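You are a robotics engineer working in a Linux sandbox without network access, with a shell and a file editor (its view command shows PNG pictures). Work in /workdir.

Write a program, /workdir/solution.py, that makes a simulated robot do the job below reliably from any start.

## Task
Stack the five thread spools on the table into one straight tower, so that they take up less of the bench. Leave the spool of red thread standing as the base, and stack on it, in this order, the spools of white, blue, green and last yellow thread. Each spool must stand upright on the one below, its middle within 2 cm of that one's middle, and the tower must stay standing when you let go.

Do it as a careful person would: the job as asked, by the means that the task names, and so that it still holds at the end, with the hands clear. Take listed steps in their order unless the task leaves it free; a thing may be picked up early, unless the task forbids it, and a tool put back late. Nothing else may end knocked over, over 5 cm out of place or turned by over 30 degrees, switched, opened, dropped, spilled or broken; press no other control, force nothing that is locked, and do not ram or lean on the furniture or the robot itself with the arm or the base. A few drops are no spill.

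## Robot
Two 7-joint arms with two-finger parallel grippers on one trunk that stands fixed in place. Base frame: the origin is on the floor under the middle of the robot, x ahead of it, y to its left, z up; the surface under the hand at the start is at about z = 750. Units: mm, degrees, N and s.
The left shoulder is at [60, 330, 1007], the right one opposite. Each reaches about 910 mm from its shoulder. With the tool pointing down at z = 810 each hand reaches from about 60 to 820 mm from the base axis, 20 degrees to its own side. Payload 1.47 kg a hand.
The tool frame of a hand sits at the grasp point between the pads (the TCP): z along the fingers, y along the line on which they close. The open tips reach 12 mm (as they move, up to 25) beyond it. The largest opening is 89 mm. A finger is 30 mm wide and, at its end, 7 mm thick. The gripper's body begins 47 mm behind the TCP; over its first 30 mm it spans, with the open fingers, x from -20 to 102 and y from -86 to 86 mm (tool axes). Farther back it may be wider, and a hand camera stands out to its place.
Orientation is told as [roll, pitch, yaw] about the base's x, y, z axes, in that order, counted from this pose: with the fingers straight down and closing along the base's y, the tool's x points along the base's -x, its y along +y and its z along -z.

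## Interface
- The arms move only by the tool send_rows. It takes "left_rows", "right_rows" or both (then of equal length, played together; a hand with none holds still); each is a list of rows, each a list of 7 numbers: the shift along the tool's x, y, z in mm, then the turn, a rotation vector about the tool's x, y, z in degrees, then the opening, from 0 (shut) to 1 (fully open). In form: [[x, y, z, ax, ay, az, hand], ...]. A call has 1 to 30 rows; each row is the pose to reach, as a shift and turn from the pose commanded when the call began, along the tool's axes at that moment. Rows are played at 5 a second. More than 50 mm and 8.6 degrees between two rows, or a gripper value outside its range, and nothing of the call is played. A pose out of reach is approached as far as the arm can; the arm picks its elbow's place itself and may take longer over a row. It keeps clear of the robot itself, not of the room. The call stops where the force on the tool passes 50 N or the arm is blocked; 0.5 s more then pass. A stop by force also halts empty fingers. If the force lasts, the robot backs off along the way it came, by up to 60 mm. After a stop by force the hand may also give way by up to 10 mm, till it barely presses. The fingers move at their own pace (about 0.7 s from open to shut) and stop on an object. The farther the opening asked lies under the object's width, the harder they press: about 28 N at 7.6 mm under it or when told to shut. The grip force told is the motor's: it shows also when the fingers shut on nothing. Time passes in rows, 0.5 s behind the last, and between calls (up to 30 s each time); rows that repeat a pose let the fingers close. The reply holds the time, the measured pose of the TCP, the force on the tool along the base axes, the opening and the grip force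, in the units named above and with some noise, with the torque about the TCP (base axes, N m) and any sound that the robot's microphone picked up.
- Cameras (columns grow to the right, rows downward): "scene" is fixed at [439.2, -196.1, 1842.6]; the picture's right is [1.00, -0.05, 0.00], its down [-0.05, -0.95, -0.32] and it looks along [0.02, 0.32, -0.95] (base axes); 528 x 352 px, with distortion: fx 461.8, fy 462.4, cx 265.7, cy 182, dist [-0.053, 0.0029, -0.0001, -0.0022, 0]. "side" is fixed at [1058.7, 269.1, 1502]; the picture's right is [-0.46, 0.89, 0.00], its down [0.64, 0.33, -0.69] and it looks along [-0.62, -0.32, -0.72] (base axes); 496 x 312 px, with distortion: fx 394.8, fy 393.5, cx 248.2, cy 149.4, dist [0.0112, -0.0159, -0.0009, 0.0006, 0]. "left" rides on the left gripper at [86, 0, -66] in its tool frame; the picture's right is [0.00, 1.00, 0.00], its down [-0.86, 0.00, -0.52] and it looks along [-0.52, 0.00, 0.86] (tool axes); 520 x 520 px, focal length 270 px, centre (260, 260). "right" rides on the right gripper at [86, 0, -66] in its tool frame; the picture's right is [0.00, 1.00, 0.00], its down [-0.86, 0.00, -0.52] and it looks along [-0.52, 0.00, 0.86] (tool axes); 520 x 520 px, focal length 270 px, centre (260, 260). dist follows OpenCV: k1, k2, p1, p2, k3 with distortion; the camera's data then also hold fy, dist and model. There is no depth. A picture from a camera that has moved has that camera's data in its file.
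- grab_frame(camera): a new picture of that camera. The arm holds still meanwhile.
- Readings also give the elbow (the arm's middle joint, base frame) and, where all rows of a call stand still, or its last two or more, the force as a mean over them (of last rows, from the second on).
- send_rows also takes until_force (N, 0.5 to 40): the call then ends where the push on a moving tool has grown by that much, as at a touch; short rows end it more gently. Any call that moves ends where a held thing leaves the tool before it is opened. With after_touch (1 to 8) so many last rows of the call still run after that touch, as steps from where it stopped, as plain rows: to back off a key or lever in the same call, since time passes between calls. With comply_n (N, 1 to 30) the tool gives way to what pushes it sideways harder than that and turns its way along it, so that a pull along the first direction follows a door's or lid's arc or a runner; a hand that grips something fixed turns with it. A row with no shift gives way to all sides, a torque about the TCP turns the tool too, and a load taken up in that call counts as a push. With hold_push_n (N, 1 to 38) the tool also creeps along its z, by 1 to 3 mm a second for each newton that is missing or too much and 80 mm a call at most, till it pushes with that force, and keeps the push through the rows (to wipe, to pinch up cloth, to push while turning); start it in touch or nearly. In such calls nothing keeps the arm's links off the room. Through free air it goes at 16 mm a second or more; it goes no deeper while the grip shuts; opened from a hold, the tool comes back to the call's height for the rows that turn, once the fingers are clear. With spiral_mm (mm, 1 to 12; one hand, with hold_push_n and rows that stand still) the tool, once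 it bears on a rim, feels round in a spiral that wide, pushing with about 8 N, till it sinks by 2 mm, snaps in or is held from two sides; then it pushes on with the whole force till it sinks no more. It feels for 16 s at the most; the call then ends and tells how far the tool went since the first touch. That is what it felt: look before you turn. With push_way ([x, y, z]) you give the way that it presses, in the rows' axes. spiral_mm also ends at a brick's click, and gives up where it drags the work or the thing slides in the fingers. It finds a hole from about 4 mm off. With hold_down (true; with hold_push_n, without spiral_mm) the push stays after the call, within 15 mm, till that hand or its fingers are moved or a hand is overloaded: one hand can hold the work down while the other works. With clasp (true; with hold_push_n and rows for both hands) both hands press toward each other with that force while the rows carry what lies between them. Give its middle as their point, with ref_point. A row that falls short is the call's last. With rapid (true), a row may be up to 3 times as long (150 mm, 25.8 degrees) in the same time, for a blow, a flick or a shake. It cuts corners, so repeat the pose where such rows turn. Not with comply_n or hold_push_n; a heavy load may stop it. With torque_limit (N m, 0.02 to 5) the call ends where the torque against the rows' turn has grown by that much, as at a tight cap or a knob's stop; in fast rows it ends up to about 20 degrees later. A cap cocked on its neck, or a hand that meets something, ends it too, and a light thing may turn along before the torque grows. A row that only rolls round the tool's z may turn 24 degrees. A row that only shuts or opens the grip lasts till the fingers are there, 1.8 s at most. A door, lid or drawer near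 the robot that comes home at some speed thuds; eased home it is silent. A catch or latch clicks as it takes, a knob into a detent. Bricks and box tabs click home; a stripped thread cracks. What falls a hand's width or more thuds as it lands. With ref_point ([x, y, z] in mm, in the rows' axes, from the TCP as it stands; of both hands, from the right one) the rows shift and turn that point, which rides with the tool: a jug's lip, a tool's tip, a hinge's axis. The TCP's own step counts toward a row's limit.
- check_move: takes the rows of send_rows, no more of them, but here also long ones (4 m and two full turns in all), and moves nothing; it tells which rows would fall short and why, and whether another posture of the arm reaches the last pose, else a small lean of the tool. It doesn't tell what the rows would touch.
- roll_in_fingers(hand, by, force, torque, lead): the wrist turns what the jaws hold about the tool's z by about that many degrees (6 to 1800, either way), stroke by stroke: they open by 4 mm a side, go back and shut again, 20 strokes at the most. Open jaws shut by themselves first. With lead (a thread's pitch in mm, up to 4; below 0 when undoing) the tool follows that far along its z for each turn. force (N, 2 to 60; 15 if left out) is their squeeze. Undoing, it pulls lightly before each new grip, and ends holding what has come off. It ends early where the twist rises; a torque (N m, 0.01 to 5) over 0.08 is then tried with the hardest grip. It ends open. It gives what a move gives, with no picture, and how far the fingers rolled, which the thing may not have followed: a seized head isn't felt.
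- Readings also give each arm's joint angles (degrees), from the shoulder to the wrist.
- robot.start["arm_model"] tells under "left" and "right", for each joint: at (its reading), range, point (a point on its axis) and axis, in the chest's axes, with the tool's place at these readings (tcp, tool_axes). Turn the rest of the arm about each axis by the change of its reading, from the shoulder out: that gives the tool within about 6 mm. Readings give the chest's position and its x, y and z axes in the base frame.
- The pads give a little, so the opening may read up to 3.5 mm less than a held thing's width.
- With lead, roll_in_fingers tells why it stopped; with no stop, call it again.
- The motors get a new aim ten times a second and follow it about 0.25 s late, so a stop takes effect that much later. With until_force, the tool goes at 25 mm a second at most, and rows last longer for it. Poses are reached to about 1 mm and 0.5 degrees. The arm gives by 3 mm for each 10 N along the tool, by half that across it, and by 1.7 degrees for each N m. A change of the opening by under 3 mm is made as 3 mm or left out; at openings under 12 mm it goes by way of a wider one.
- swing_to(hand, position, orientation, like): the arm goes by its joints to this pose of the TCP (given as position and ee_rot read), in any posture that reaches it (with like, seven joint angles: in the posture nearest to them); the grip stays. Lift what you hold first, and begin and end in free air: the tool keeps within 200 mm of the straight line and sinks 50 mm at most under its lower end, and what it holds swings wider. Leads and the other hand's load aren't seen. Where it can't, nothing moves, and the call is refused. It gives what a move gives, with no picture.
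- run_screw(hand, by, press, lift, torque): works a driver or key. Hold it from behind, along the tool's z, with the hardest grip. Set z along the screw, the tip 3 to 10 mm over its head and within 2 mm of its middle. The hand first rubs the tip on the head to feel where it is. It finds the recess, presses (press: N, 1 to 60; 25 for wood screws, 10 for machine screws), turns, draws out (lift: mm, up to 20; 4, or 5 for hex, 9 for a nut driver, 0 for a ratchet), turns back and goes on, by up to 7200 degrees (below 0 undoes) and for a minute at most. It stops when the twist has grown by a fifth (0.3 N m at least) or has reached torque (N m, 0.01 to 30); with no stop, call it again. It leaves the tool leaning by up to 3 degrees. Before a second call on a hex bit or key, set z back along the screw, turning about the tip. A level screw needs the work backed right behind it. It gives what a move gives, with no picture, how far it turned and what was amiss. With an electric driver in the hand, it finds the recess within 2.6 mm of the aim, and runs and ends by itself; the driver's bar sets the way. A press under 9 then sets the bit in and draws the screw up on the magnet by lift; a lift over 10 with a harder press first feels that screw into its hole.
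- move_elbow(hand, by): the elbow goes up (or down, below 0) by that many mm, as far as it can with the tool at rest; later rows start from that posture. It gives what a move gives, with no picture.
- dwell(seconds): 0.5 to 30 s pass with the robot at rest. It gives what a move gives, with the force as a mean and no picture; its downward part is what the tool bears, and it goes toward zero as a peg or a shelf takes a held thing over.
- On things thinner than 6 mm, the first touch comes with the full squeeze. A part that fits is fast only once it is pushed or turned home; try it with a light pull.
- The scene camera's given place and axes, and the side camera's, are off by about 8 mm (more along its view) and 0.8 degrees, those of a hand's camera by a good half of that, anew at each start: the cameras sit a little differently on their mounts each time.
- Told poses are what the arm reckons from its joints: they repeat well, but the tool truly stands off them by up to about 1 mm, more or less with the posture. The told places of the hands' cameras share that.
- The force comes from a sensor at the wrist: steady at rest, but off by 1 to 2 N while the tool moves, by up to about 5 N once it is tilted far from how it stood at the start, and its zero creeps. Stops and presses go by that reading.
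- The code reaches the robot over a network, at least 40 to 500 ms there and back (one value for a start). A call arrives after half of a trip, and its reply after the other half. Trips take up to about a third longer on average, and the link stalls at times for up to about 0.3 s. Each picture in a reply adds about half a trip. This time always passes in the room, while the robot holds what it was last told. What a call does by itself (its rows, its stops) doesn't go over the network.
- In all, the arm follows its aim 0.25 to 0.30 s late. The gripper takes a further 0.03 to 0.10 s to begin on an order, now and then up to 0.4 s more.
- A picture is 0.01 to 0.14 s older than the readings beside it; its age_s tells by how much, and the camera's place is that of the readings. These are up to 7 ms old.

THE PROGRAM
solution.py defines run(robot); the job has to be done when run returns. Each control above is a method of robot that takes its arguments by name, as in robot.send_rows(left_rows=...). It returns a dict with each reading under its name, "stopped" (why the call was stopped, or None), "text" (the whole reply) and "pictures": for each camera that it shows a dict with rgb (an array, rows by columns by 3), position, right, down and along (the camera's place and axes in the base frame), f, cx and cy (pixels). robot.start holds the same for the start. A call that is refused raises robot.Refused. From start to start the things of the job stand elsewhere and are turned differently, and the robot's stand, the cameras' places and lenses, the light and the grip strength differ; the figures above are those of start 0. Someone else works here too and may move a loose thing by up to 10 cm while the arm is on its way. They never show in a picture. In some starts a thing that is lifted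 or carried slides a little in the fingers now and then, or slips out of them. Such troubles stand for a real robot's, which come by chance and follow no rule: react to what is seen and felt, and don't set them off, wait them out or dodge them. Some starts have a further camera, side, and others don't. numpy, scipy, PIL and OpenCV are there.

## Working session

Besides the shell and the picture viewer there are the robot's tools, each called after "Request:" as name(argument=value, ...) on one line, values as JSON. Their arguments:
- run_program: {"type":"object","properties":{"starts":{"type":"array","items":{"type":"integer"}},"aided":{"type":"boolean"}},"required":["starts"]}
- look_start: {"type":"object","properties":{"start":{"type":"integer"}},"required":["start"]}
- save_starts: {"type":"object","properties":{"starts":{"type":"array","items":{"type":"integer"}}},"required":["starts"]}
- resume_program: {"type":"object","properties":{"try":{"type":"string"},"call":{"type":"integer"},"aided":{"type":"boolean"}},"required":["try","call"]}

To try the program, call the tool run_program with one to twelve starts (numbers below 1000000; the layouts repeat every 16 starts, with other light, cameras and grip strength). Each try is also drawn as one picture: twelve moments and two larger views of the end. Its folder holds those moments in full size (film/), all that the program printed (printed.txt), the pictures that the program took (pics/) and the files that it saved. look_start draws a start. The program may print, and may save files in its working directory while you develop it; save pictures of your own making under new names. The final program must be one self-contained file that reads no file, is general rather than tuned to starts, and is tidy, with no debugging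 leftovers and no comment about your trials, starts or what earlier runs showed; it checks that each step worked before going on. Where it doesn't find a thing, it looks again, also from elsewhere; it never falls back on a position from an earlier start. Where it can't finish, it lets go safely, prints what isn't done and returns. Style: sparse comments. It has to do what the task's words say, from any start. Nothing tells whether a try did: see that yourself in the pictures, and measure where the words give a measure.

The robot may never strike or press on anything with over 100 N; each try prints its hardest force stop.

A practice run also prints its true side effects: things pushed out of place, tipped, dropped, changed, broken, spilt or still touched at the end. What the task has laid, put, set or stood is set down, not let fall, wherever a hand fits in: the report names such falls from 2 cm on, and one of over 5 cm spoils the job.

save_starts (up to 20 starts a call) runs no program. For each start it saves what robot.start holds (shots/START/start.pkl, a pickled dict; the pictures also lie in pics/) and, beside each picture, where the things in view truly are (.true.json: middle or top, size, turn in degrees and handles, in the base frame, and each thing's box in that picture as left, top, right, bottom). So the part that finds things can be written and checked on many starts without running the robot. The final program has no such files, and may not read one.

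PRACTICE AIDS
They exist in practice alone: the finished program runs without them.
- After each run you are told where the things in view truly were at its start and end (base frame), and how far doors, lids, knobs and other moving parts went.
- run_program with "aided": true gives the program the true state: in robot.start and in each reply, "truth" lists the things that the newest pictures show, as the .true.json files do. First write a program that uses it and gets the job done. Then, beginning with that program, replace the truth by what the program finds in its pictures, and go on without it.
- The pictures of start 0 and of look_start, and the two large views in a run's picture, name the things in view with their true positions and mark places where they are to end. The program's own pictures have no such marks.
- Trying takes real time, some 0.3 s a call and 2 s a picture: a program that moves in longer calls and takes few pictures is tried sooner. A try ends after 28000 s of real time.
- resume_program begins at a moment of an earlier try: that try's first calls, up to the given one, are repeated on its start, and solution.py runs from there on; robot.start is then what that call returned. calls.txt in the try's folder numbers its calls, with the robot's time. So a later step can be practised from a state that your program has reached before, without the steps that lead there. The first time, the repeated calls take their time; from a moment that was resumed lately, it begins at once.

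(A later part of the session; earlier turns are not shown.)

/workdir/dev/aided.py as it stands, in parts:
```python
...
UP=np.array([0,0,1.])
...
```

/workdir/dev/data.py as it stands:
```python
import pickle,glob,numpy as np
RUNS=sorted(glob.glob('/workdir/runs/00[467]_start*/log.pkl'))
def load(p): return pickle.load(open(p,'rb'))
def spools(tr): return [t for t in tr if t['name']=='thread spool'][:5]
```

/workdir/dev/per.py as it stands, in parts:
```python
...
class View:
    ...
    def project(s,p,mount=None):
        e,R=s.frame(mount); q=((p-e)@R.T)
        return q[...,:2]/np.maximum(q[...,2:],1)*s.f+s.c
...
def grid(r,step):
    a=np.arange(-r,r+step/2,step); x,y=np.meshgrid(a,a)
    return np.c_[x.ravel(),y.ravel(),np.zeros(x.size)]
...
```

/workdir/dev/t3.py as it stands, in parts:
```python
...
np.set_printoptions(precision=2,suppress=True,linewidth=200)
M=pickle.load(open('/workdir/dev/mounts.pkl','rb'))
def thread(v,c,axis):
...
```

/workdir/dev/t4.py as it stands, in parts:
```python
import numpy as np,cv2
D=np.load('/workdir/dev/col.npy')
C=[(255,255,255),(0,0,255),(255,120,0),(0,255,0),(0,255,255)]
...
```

View /workdir/pics/a.png

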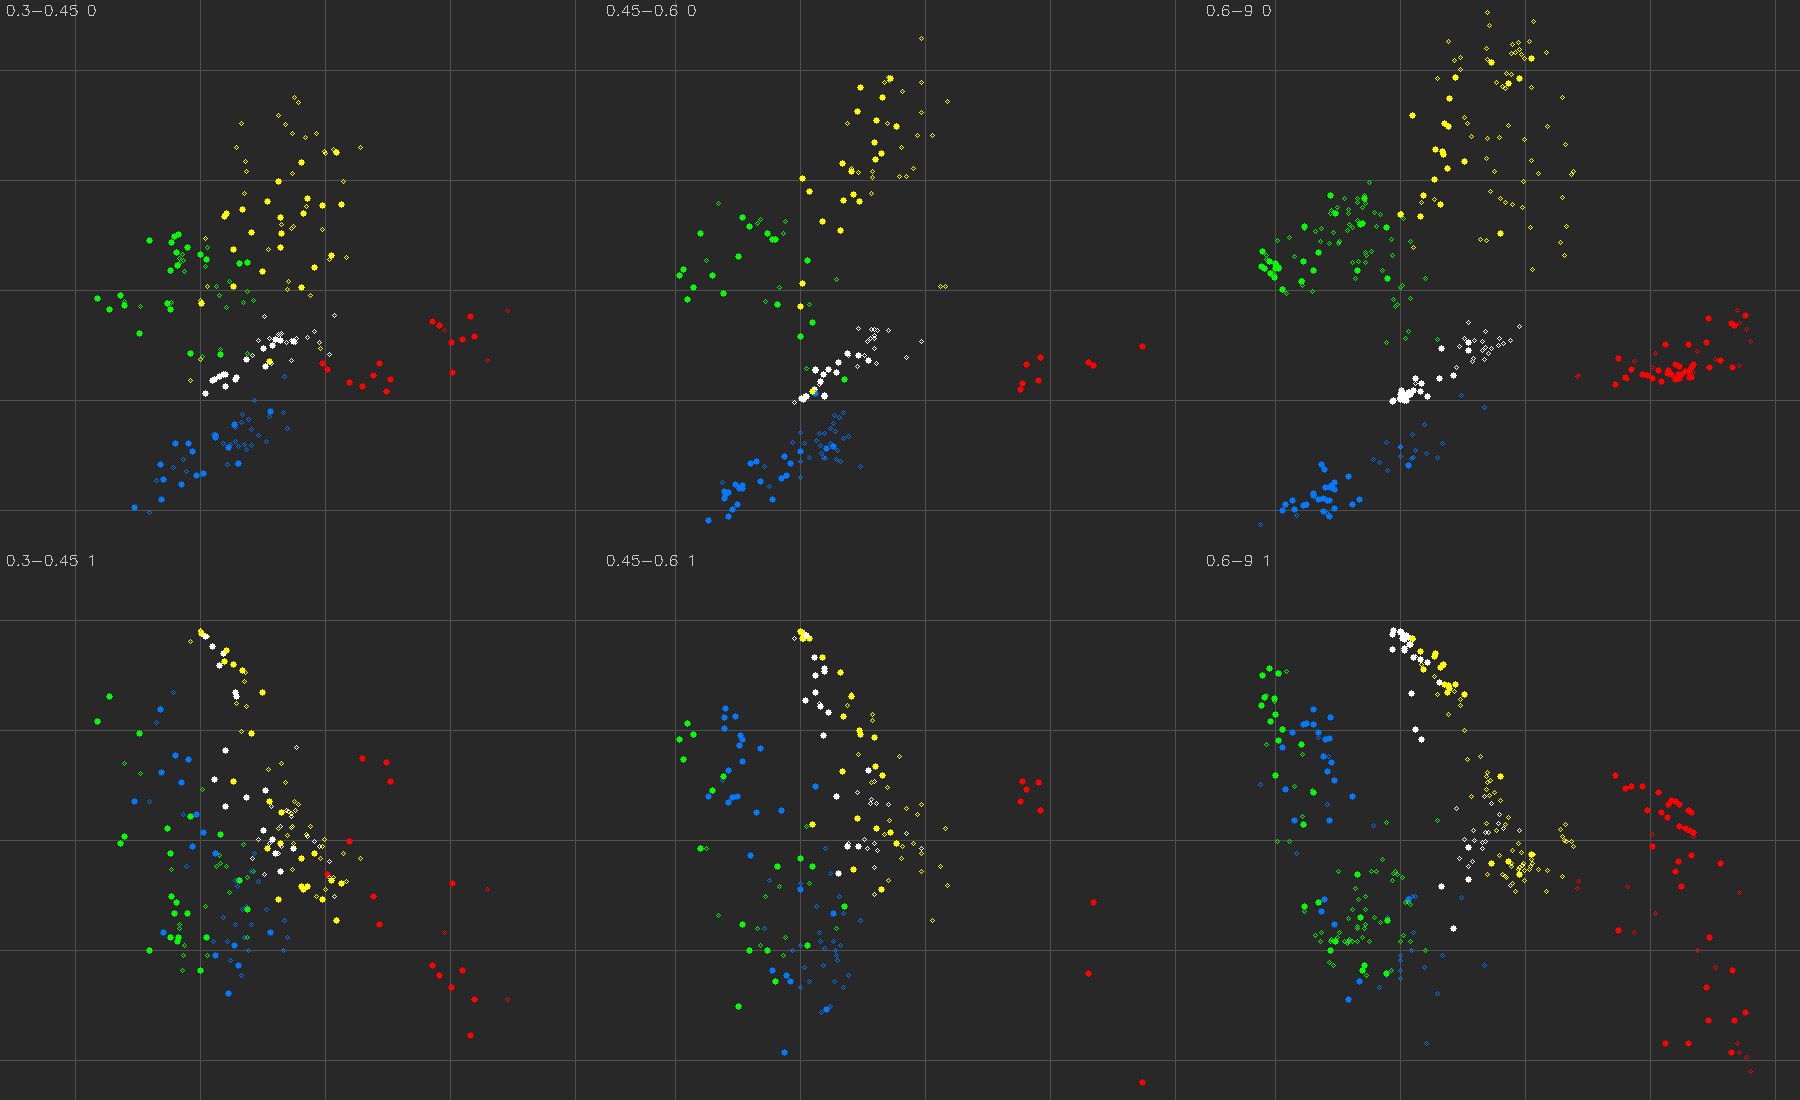

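```bash
cd /workdir; cat > dev/t5.py <<'E'
import sys; sys.path.insert(0,'/workdir/dev')
from data import *; from per import *
np.set_printoptions(precision=2,suppress=True,linewidth=200)
M=pickle.load(open('/workdir/dev/mounts.pkl','rb'))
def chroma(rgb):
    L=np.log(np.asarray(rgb,np.float32)+8); return L[...,:2]-L[...,1:]
ims=[]
for p in sorted({k[0] for k in M})[:12]:
    L=load(p)['log']; V=[View(l['pic'],M[p,l['side']]) for l in L if l['tag']=='survey']
    P=np.array([t['centre'] for t in spools(L[0]['truth'])]); row=[]
    for v in V[:2]+V[5:6]:
        g=(P[:,None]*[1,1,0]+grid(50,10)+[0,0,750]).reshape(-1,3); uv=v.project(g); uv=uv[(uv>0).all(1)&(uv<[519,320]).all(1)].astype(int)
        c=chroma(cv2.blur(v.rgb,(3,3))); t=np.median(c[uv[:,1],uv[:,0]],0)
        im=np.clip(c[...,0]/t[0]*170,0,255).astype(np.uint8); im=cv2.applyColorMap(im,cv2.COLORMAP_JET)
        cv2.putText(im,str(t),(5,500),0,1,(255,255,255),2)
        row+=[cv2.resize(v.rgb[:,:,::-1],(300,300)),cv2.resize(im,(300,300))]
    ims.append(np.hstack(row))
cv2.imwrite('/workdir/pics/a.png',np.vstack([ims[i] for i in(0,1,2,6,8)]))
E
python3 dev/t5.py
```

```text
(no output)
```

View /workdir/pics/a.png

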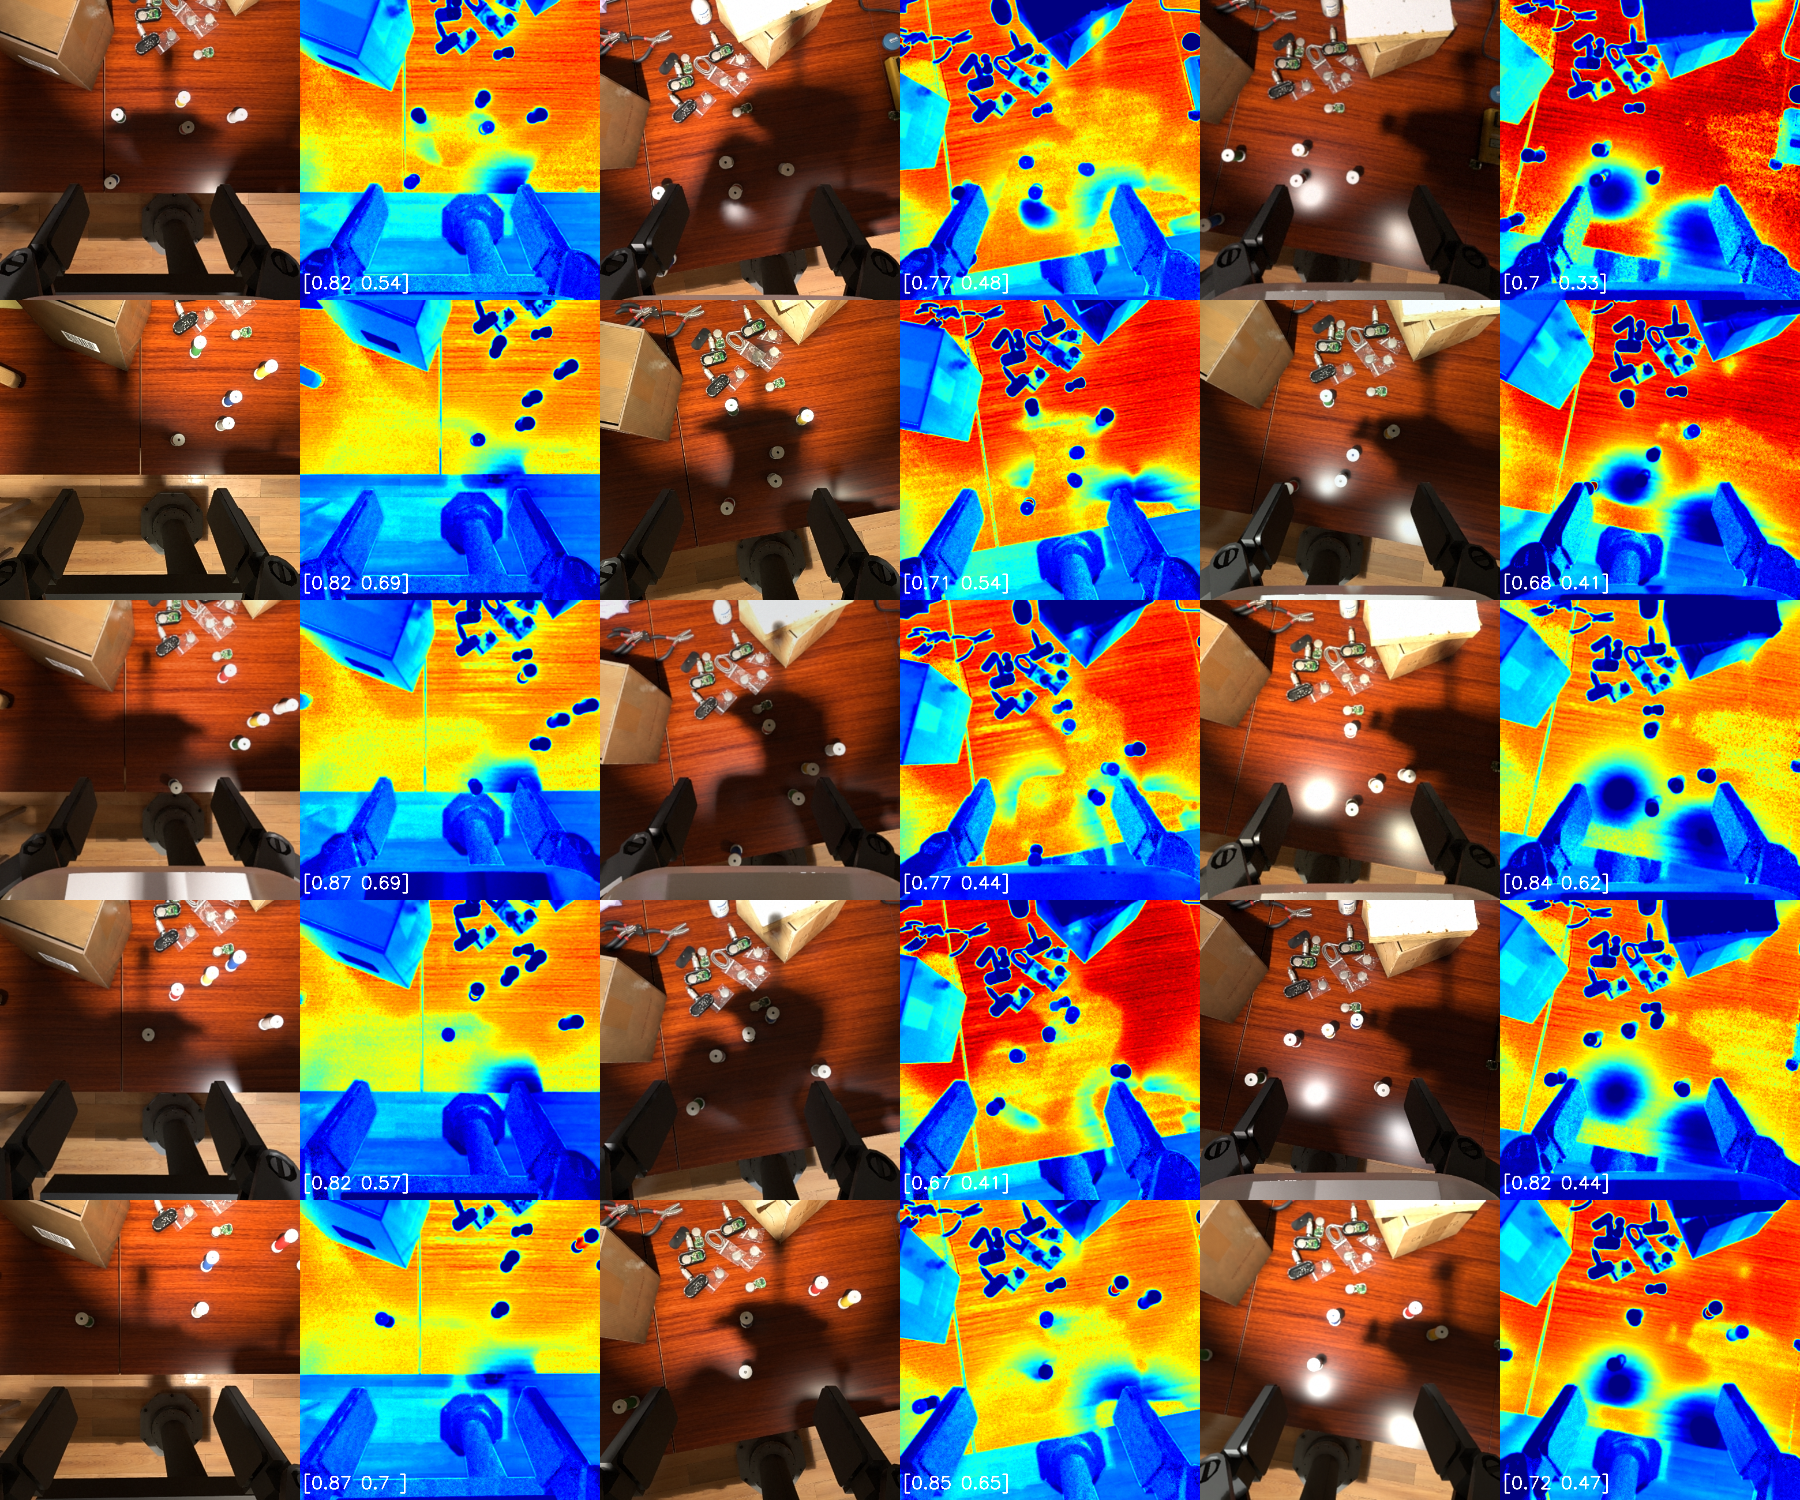

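```bash
cd /workdir; cat > dev/t6.py <<'E'
import sys; sys.path.insert(0,'/workdir/dev')
from data import *; from per import *
np.set_printoptions(precision=2,suppress=True,linewidth=200)
M=pickle.load(open('/workdir/dev/mounts.pkl','rb'))
def chroma(rgb):
    L=np.log(np.asarray(rgb,np.float32)+8); return L[...,:2]-L[...,1:]
ims=[]
X,Y=np.meshgrid(np.arange(300,1101,4.),np.arange(-560,561,4.),indexing='ij')
for p in sorted({k[0] for k in M})[:12]:
    L=load(p)['log']; V=[View(l['pic'],M[p,l['side']]) for l in L if l['tag']=='survey']
    H=np.full(X.shape,220.)
    for v in V:
        m=(chroma(cv2.blur(v.rgb,(3,3)))[...,0]>.62).astype(np.uint8); m[480:]=0
        m=cv2.morphologyEx(m,cv2.MORPH_OPEN,np.ones((3,3)))
        for h in range(0,220,5):
            uv=v.project(np.dstack([X,Y,X*0+750+h])).astype(np.float32)
            free=cv2.remap(m,uv,None,cv2.INTER_NEAREST)>0
            H[free]=np.minimum(H[free],h)
    im=cv2.applyColorMap((H/220*255).astype(np.uint8)[::-1,::-1].copy(),cv2.COLORMAP_TURBO)
    ims.append(cv2.resize(im,None,fx=2,fy=2,interpolation=cv2.INTER_NEAREST))
cv2.imwrite('/workdir/pics/a.png',np.vstack([np.hstack(ims[k:k+3]) for k in range(0,9,3)]))
E
time python3 dev/t6.py
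```

```text
real	0m12.049s
user	0m11.843s
sys	0m0.293s
```

View /workdir/pics/a.png

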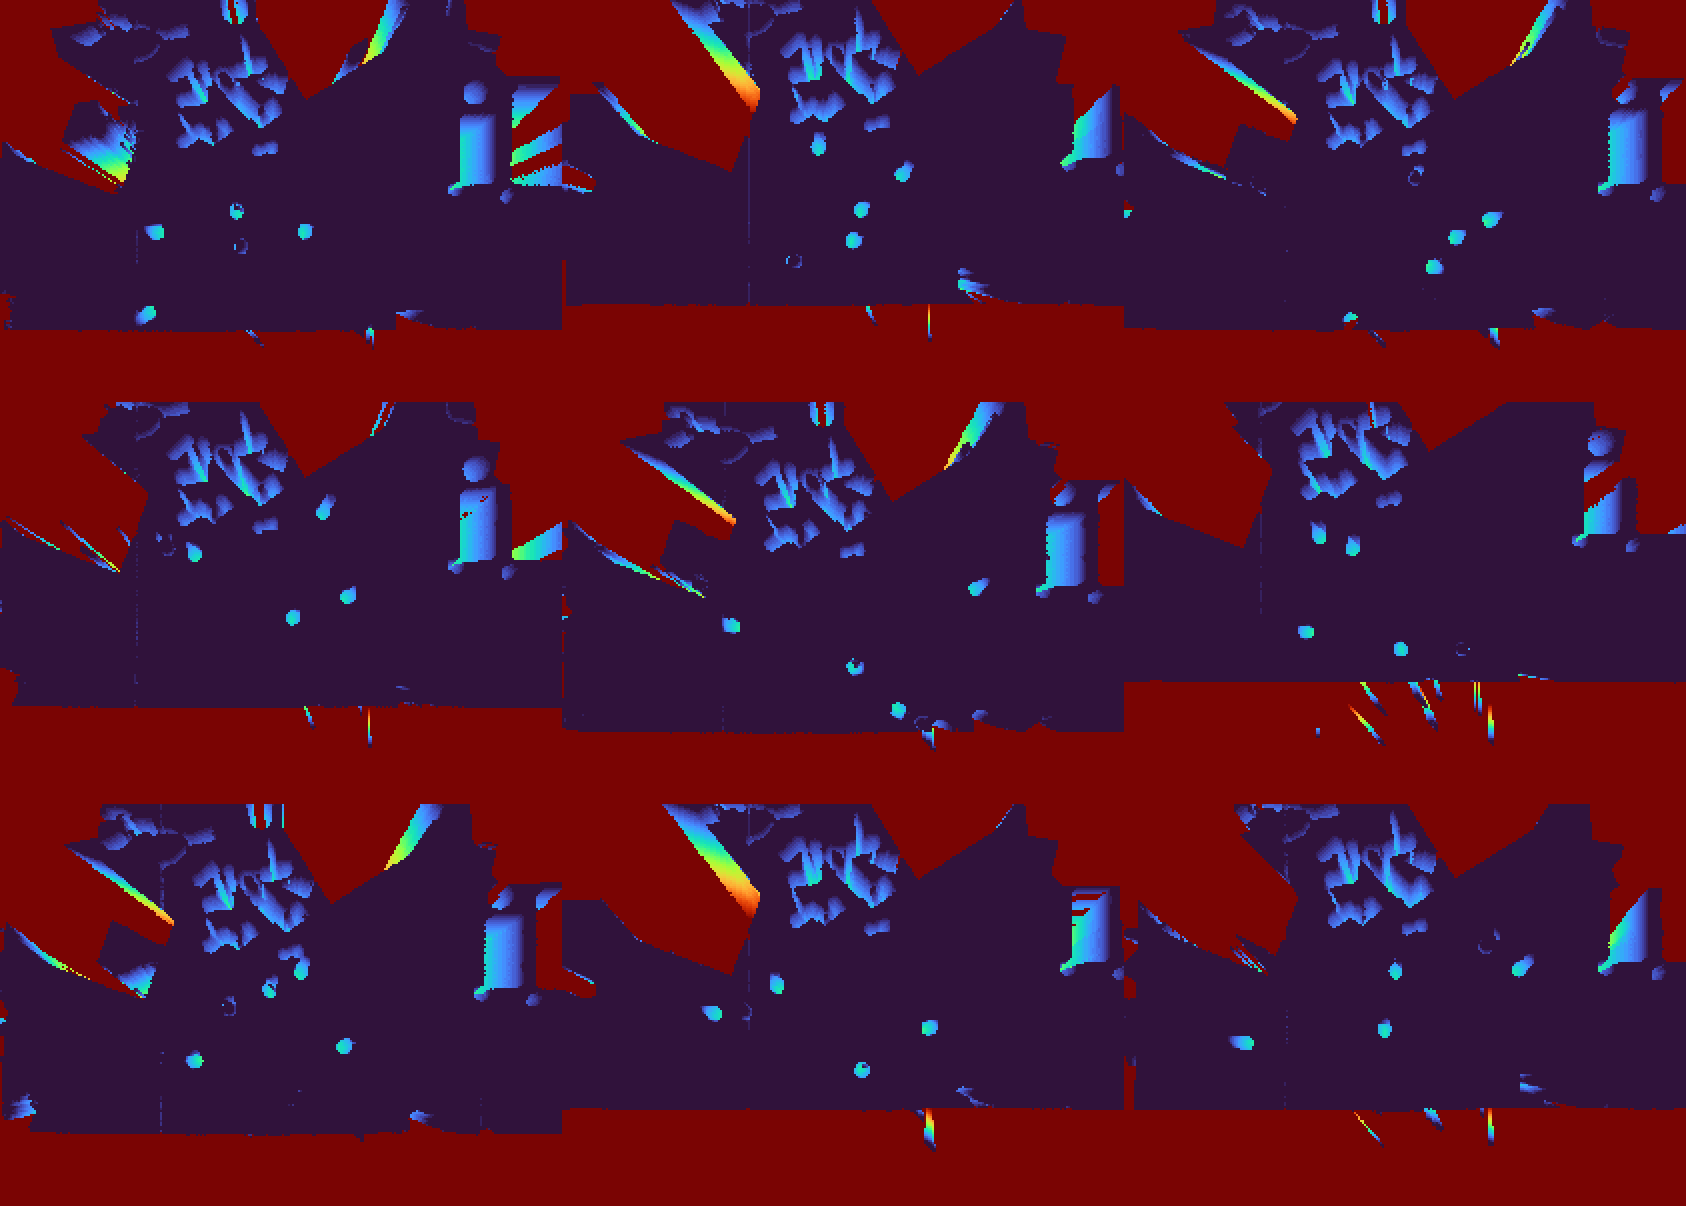

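```bash
cd /workdir; cat > dev/t7.py <<'E'
import sys; sys.path.insert(0,'/workdir/dev')
from data import *; from per import *
np.set_printoptions(precision=2,suppress=True,linewidth=200)
M=pickle.load(open('/workdir/dev/mounts.pkl','rb'))
rng=np.random.default_rng(0)
B=[];T=[]
for p in sorted({k[0] for k in M}):
    D=load(p); L=D['log']
    tr=[t for l in L for t in l['truth'] if t['name'].startswith('spares box')]
    if p.endswith('004_start0/log.pkl'): print({t['name']:t for t in tr}); print({t['name'] for l in L for t in l['truth']})
    lid=[t for t in tr if t['name']=='spares box lid']
    if not lid: continue
    c=np.array(lid[0]['centre']); u=np.array([-.93,.36,0]); w=np.array([.36,.93,0])
    pts=c*[1,1,0]+rng.uniform(-75,75,(3000,1))*u+rng.uniform(-85,0,(3000,1))*w+rng.uniform(755,890,(3000,1))*UP
    tp=np.c_[rng.uniform(560,720,3000),rng.uniform(-300,400,3000),np.full(3000,750)]
    for l in L:
        if l['tag']!='survey': continue
        v=View(l['pic'],M[p,l['side']]); im=cv2.blur(v.rgb,(5,5))
        for q,o in((pts,B),(tp,T)):
            uv=v.project(q); uv=uv[(uv>0).all(1)&(uv<[519,310]).all(1)].astype(int); o.append(im[uv[:,1],uv[:,0]])
B=np.vstack(B).astype(float);T=np.vstack(T).astype(float)
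ims=[]
for off,mode in((8,0),(2,0),(2,1)):
    im=np.zeros((600,600,3),np.float32)
    for A,ch in((B,1),(T,2)):
        l=np.log(A+off); x=l[:,0]-l[:,1]; y=l[:,1]-l[:,2] if mode==0 else (l[:,0]-2.5)/2
        h=np.histogram2d(y,x,600//4,[[-.2,1.8],[-.2,1.8]])[0][::-1]; im[...,ch]=cv2.resize(np.log1p(h)*40,(600,600),interpolation=0)
    for k in(0,.5,1,1.5): cv2.line(im,(int((k+.2)*300),0),(int((k+.2)*300),600),(90,90,90)); cv2.line(im,(0,600-int((k+.2)*300)),(600,600-int((k+.2)*300)),(90,90,90))
    ims.append(np.clip(im,0,255).astype(np.uint8))
cv2.imwrite('/workdir/pics/a.png',np.hstack(ims))
E
time python3 dev/t7.py | cut -c1-1500
```

```text
{'spares box lid': {'name': 'spares box lid', 'centre': [820.0, 376.0, 898.0], 'handles': [[788.0, 297.0, 900.0]], 'moves': 'turns', 'axis': [-0.93, 0.36, 0.0], 'pivot': [857.0, 475.0, 899.0], 'now': -0.0, 'shut_open': [0.0, 150.0]}, 'spares box': {'name': 'spares box', 'centre': [822.0, 384.0, 825.0], 'size': [170.0, 200.0, 150.0], 'yaw': -21.0, 'tilt': 0, 'foot_top_z': [750.0, 900.0]}}
{'open tyre sensor', 'tester button', 'cell tester', 'empty sensor housing', 'zip bag', 'zip bag flap', 'new coin cell', 'bare sensor board', 'spares box lid', 'read button', 'valve nut', 'sensor board', 'thread spool', 'nail brush', 'reader switch', 'old coin cell', 'spares box'}
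real	0m3.058s
user	0m3.051s
sys	0m0.208s
```

View /workdir/pics/a.png

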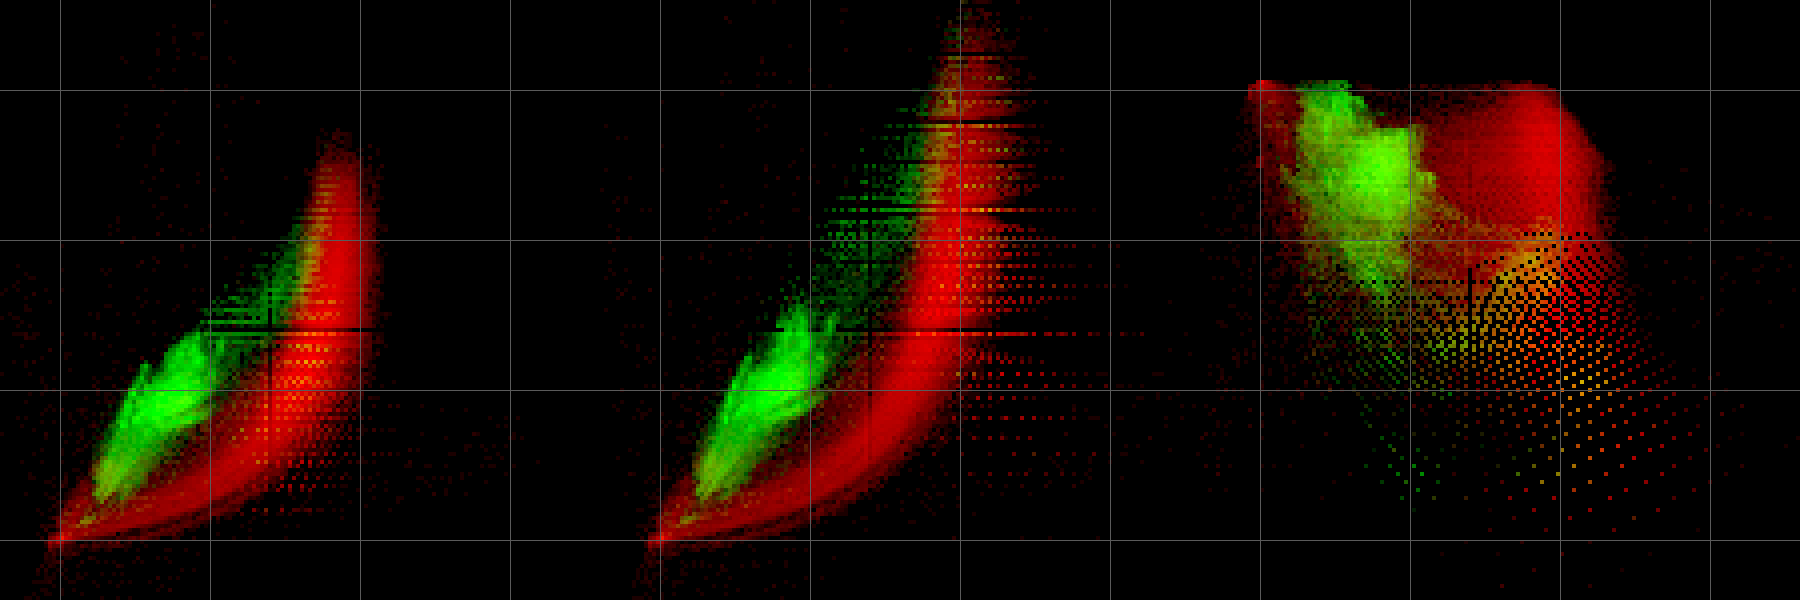

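```bash
cd /workdir; cat > dev/t6.py <<'E'
import sys; sys.path.insert(0,'/workdir/dev')
from data import *; from per import *
np.set_printoptions(precision=2,suppress=True,linewidth=200)
M=pickle.load(open('/workdir/dev/mounts.pkl','rb'))
def chroma(rgb):
    L=np.log(np.asarray(rgb,np.float32)+8); return L[...,:2]-L[...,1:]
ims=[]
X,Y=np.meshgrid(np.arange(300,1101,4.),np.arange(-560,561,4.),indexing='ij')
for p in sorted({k[0] for k in M})[:13]:
    L=load(p)['log']; V=[View(l['pic'],M[p,l['side']]) for l in L if l['tag']=='survey']
    HH=[]
    for v in V:
        H=np.full(X.shape,220.)
        c=chroma(cv2.blur(v.rgb,(3,3))); m=((c[...,0]>.27+.6*c[...,1])&(c[...,0]>.4)).astype(np.uint8); m[480:]=0
        m=cv2.morphologyEx(cv2.medianBlur(m,5),cv2.MORPH_OPEN,np.ones((5,5)))
        for h in range(0,220,5):
            uv=v.project(np.dstack([X,Y,X*0+750+h])).astype(np.float32)
            free=cv2.remap(m,uv,None,cv2.INTER_NEAREST)>0
            H[free]=np.minimum(H[free],h)
        HH.append(H)
    HH=np.sort(HH,0)
    b=[t for l in L for t in l['truth'] if t['name']=='spares box'][0]; a=np.radians(b['yaw']); dx,dy=X-b['centre'][0],Y-b['centre'][1]
    ins=(abs(dx*np.cos(a)+dy*np.sin(a))<80)&(abs(-dx*np.sin(a)+dy*np.cos(a))<95)
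    print(p.split('/')[-2],(HH[0][ins]<140).mean(),(HH[1][ins]<140).mean())
    H=HH[1]
    im=cv2.applyColorMap((H/220*255).astype(np.uint8)[::-1,::-1].copy(),cv2.COLORMAP_TURBO)
    ims.append(cv2.resize(im,None,fx=2,fy=2,interpolation=cv2.INTER_NEAREST))
cv2.imwrite('/workdir/pics/a.png',np.vstack([np.hstack(ims[k:k+3]) for k in range(0,9,3)]))
E
time python3 dev/t6.py
```

```text
004_start0 0.024185068349106203 0.0
004_start1 0.0 0.0
004_start3 0.2112750263435195 0.0
006_start4 0.0 0.0
006_start7 0.3998946259220232 0.003161222339304531
007_start10 0.0 0.0
007_start11 0.004214963119072708 0.0
007_start12 0.0 0.0
007_start13 0.014210526315789474 0.0
007_start14 0.017894736842105262 0.0
007_start15 0.011052631578947368 0.0
007_start5 0.0 0.0
007_start8 0.4362486828240253 0.0005268703898840885
real	0m13.955s
user	0m13.779s
sys	0m0.315s
```

View /workdir/pics/a.png

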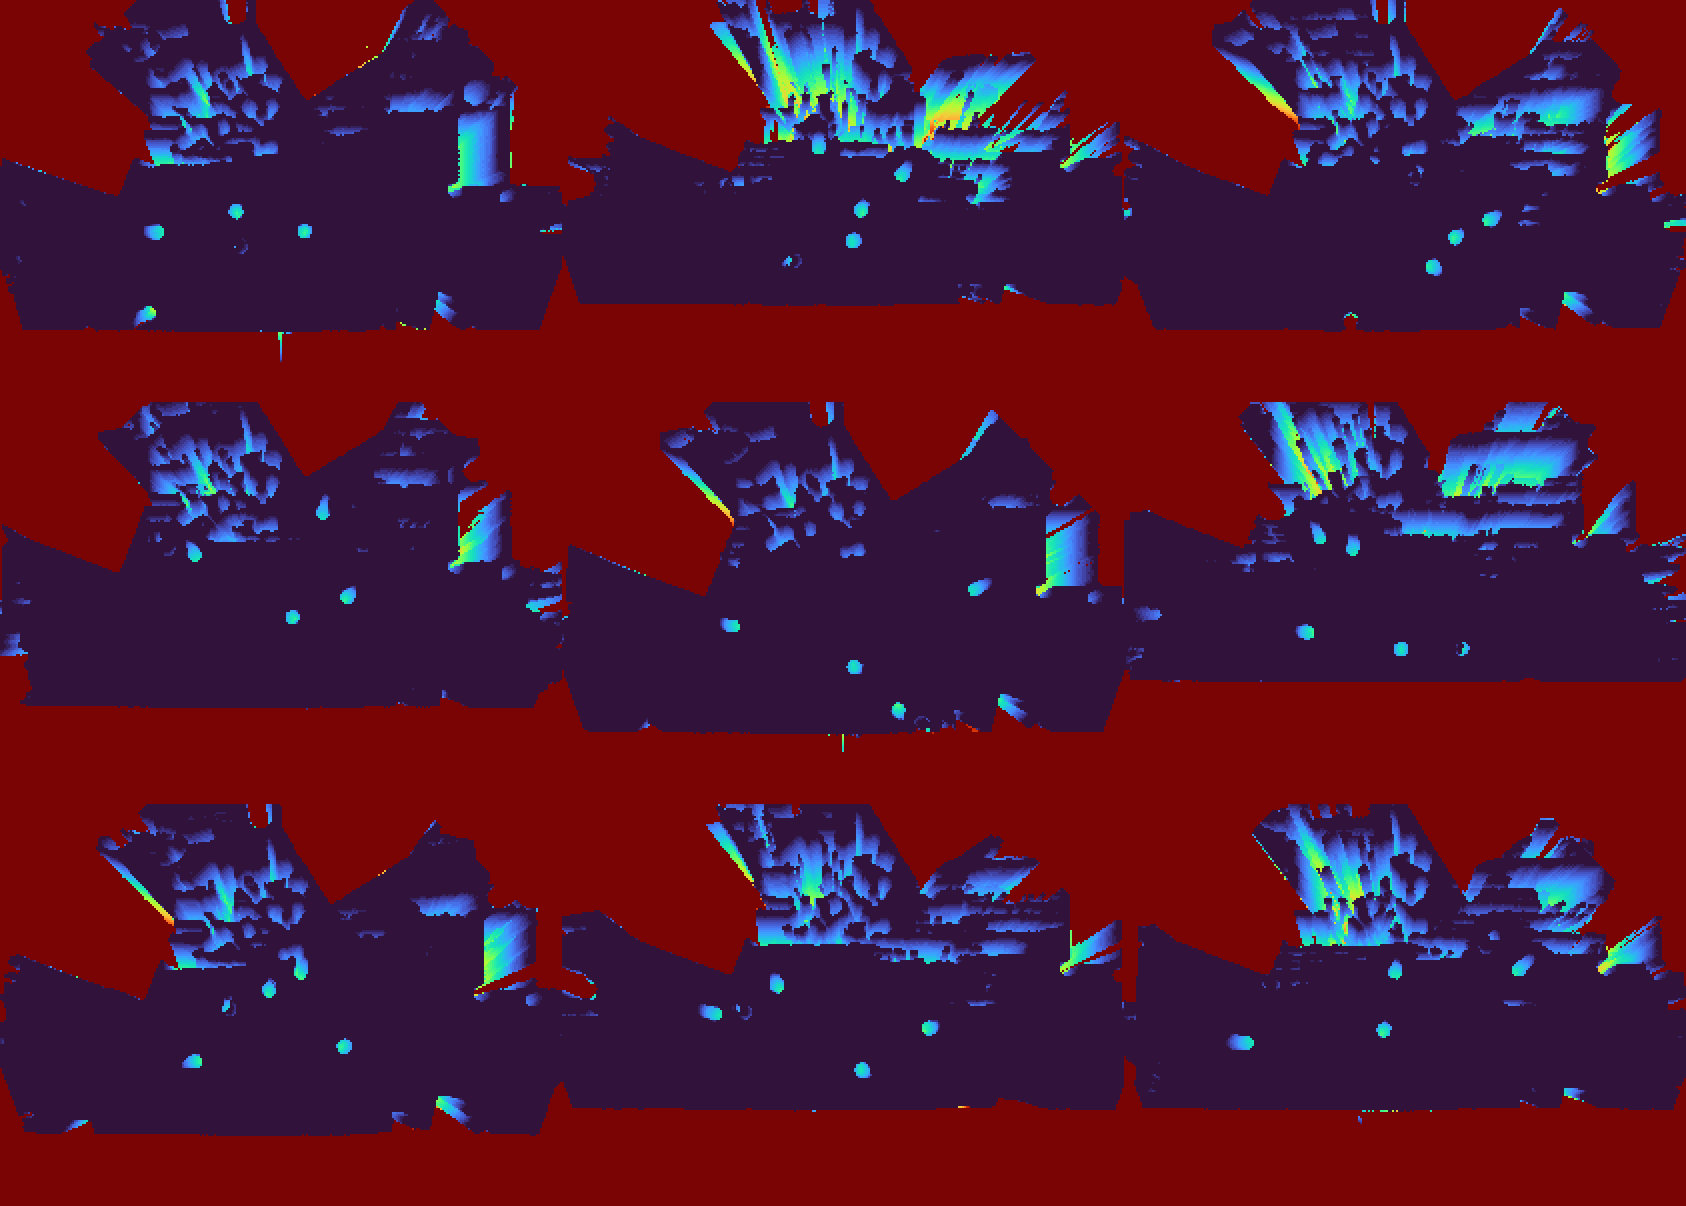

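```bash
cd /workdir; cat > dev/t8.py <<'E'
import sys; sys.path.insert(0,'/workdir/dev')
from data import *; from per import *
def chroma(rgb):
    L=np.log(np.asarray(rgb,np.float32)+8); return L[...,:2]-L[...,1:]
rows=[]
for r in('007_start8','006_start7','004_start1'):
    L=[l for l in load(f'/workdir/runs/{r}/log.pkl')['log'] if l['tag']=='survey']
    a=[];b=[]
    for l in L:
        rgb=l['pic']['rgb']; s=cv2.blur(rgb,(3,3)); c=chroma(s)
        m=(((c[...,0]>.27+.6*c[...,1])&(c[...,0]>.4))|((c[...,0]>.65)&(s[...,0]>100))).astype(np.uint8)
        m=cv2.morphologyEx(cv2.medianBlur(m,5),cv2.MORPH_OPEN,np.ones((5,5)))
        g=((rgb/255.)**.7*255).astype(np.uint8)[:,:,::-1].copy(); a.append(cv2.resize(g,(235,235))); g[m>0]=(0,0,0); b.append(cv2.resize(g,(235,235)))
    rows+=[np.hstack(a),np.hstack(b)]
cv2.imwrite('/workdir/pics/a.png',np.vstack(rows))
E
python3 dev/t8.py
```

```text
(no output)
```

View /workdir/pics/a.png

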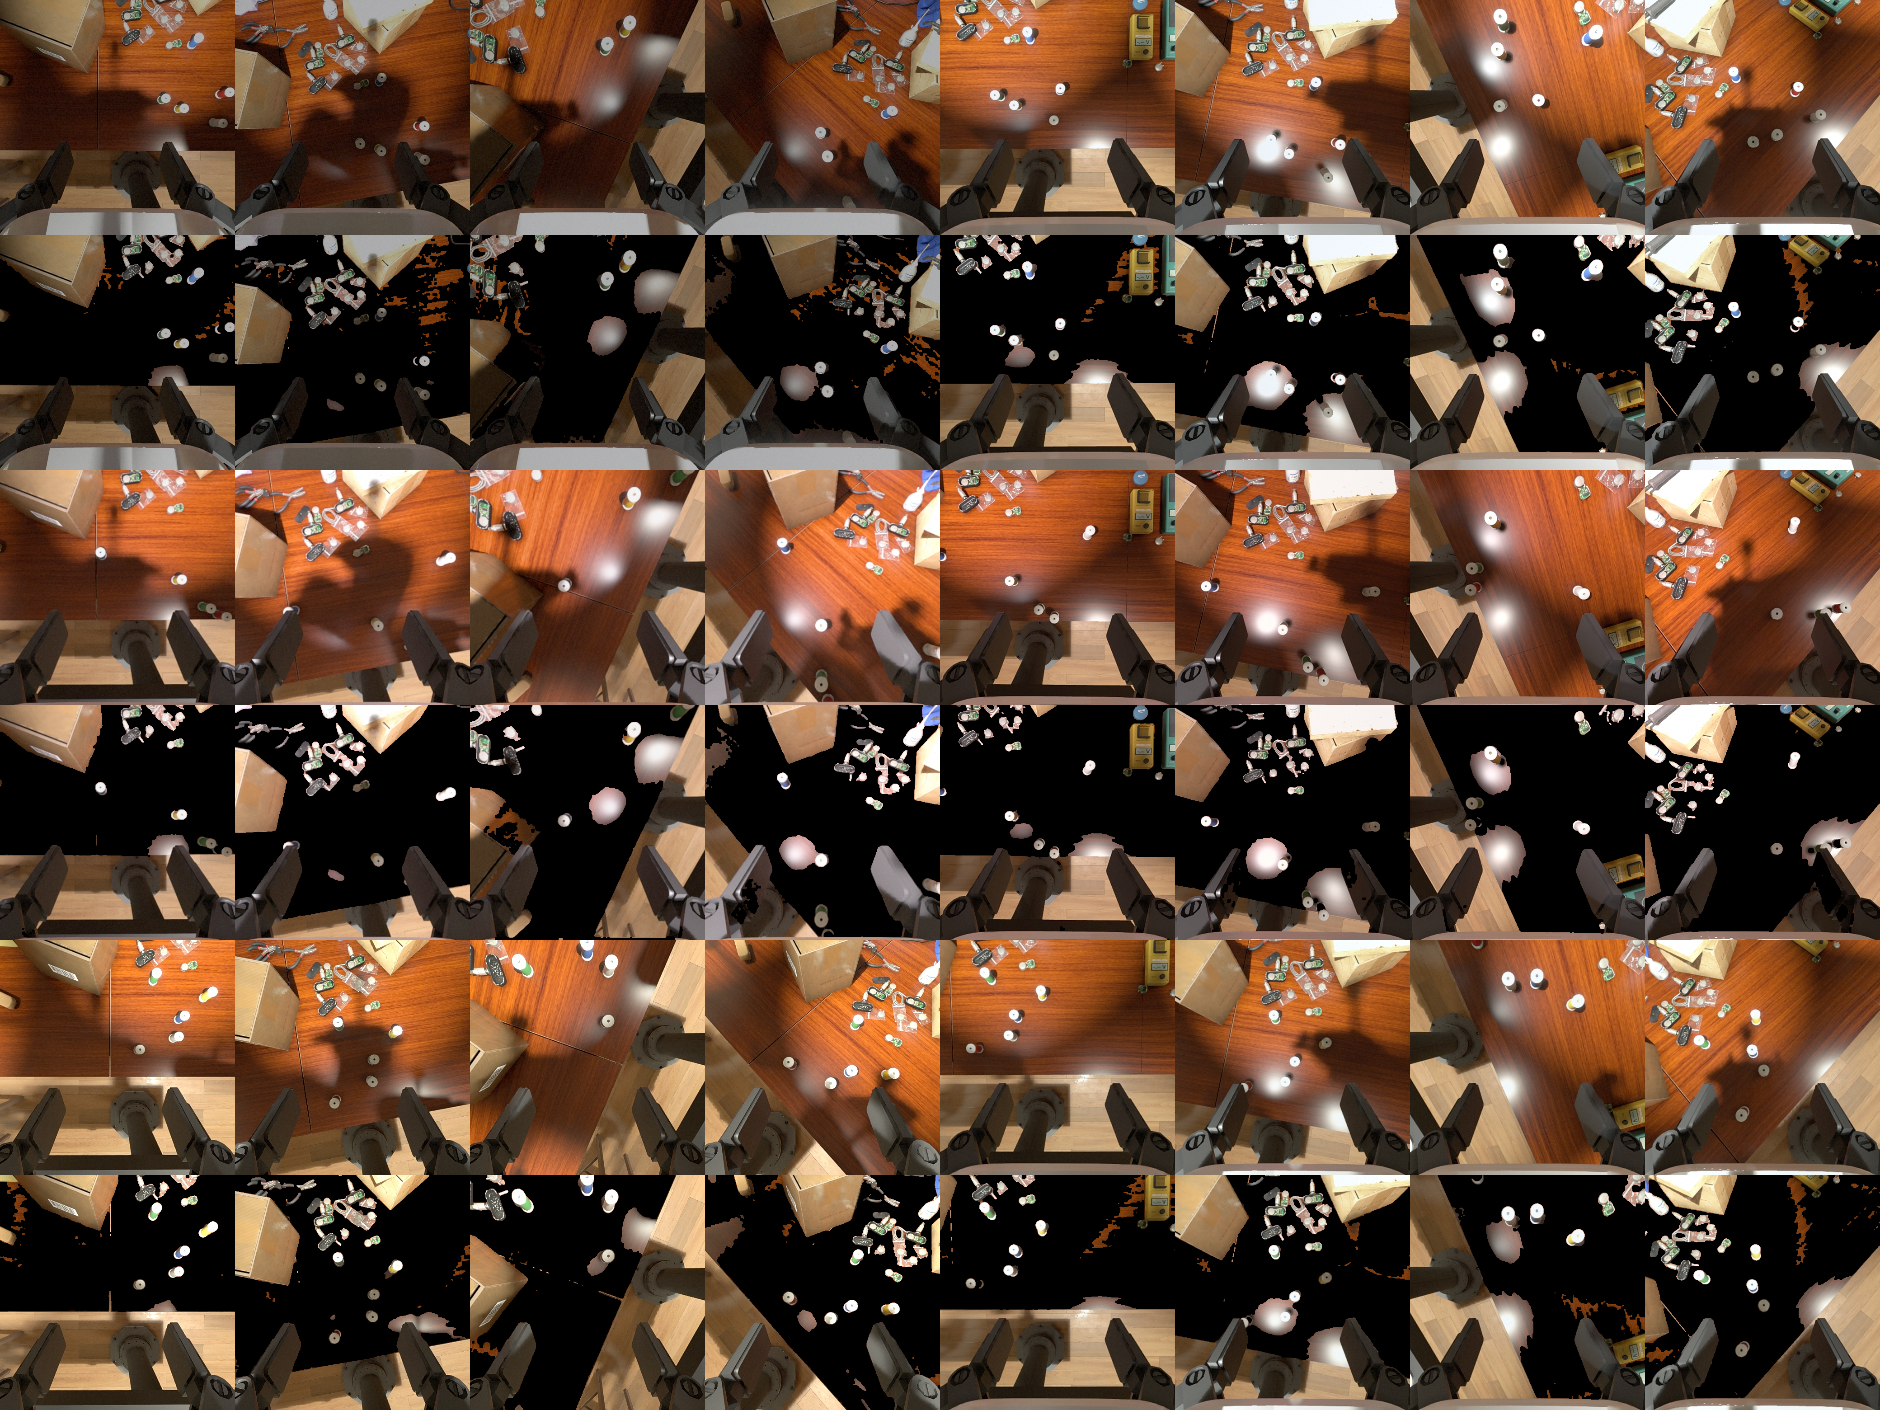

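```bash
cd /workdir; python3 - <<'E'
import pickle
s=pickle.load(open('shots/0/start.pkl','rb'))
for k in('left','right'):
    m=s['arm_model'][k]
    print({kk:(vv if kk!='joints' else '') for kk,vv in m.items()} if isinstance(m,dict) else m)
    for j in m.get('joints',[]): print(j)
E
grep -h "stopped" runs/00[67]*/printed.txt | cut -c1-170 | sed 's/[0-9.]\+/N/g' | sort | uniq -c | sort -rn | head; grep -h -i "out of reach\|fall short" runs/*/printed.txt | cut -c1-300 | head -5
```

```text
{'at': [-53.83, -34.6, 41.44, 129.9, 22.58, 78.4, 157.4], 'range': [[-175.0, 175.0], [-116.0, 118.0], [-175.0, 175.0], [-3.0, 181.0], [-175.0, 175.0], [-95.0, 178.0], [-175.0, 175.0]], 'point': [[60.0, 330.0, 0.0], [60.0, 330.0, 0.0], [-38.2, 195.7, 241.2], [9.0, 201.3, 263.5], [343.4, 308.3, 264.7], [343.4, 308.3, 264.7], [413.6, 337.5, 167.6]], 'axis': [[0.0, 0.0, -1.0], [-0.8073, 0.5902, 0.0], [0.3352, 0.4585, -0.8231], [-0.2836, 0.8822, 0.3759], [-0.9043, -0.3765, 0.2013], [-0.3844, 0.9232, -0.0002], [0.0002, 0.0003, 1.0]], 'slides': [False, False, False, False, False, False, False], 'tcp': [413.5, 337.5, 17.8], 'tool_axes': [[-1.0, -0.0001, 0.0002], [-0.0001, 1.0, -0.0003], [-0.0002, -0.0003, -1.0]]}
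{'at': [4.51, 10.43, -37.27, 104.75, 6.79, 67.15, 145.0], 'range': [[-175.0, 175.0], [-116.0, 118.0], [-175.0, 175.0], [-3.0, 181.0], [-175.0, 175.0], [-95.0, 178.0], [-175.0, 175.0]], 'point': [[60.0, -330.0, 0.0], [60.0, -330.0, 0.0], [112.9, -325.8, 288.2], [156.3, -354.3, 280.6], [444.7, -544.7, 218.0], [444.7, -544.7, 218.0], [506.8, -588.3, 120.9]], 'axis': [[0.0, 0.0, 1.0], [-0.0786, 0.9969, 0.0], [0.1805, 0.0142, 0.9835], [0.5311, 0.8402, -0.1096], [0.7547, -0.5279, -0.3896], [0.5729, 0.8196, -0.0008], [-0.0016, 0.0001, -1.0]], 'slides': [False, False, False, False, False, False, False], 'tcp': [506.6, -588.2, -28.9], 'tool_axes': [[-1.0, -0.0009, 0.0016], [-0.0009, 1.0, 0.0001], [-0.0016, 0.0001, -1.0]]}
     11   stopped stopped in row N (left hand): the force on the tool changed by as much as was asked; the commanded pose now lies on the row's line, as far along as th [N N
      7   stopped stopped in row N (right hand): the force on the tool changed by as much as was asked; the commanded pose now lies on the row's line, as far along as t [ N -
      4   stopped stopped in row N (right hand): the force on the tool changed by as much as was asked; the commanded pose now lies on the row's line, as far along as  [ N -
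      4   stopped stopped in row N (left hand): the force on the tool changed by as much as was asked; the commanded pose now lies on the row's line, as far along as th [ N -
      4   stopped stopped in row N (left hand): the force on the tool changed by as much as was asked; the commanded pose now lies on the row's line, as far along as t [N N
      3   stopped stopped in row N (right hand): the force on the tool passed its limit at N N (the readings are from after the stop) (hand on the other arm); the comm [N N
      3   stopped stopped in row N (right hand): the force on the tool changed by as much as was asked; the commanded pose now lies on the row's line, as far along as t [N N
      3   stopped stopped in row N (right hand): the force on the tool changed by as much as was asked; the commanded pose now lies on the row's line, as far along as t [ N  -
      3   stopped stopped in row N (right hand): the force on the tool changed by as much as was asked; the commanded pose now lies on the row's line, as far along as  [N N
      3   stopped stopped in row N (left hand): the force on the tool changed by as much as was asked; the commanded pose now lies on the row's line, as far along as t [N   
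{'stopped': None, 'text': 'right hand would fall short: row 12 (row 12: the arm is stretched; short by 22.0 mm and 1.0 degrees; no clear posture reaches the last pose from here)', 'right hand would fall short': 'row 12 (row 12: the arm is stretched; short by 22.0 mm and 1.0 degrees; no clear posture
left hand out of reach, approached as far as the arm can: row 10 (row 10: joint 6 at its end (1 is at the shoulder); short by 21.0 mm and 2.0 degrees)
left hand out of reach, approached as far as the arm can: row 1 (row 1: joint 6 at its end (1 is at the shoulder); short by 9.0 mm and 0.0 degrees)
left hand out of reach, approached as far as the arm can: row 2 (row 2: joint 6 at its end (1 is at the shoulder); short by 7.0 mm and 0.0 degrees)
left hand out of reach, approached as far as the arm can: row 1 (row 1: joint 6 at its end (1 is at the shoulder); short by 28.0 mm and 0.0 degrees)
```

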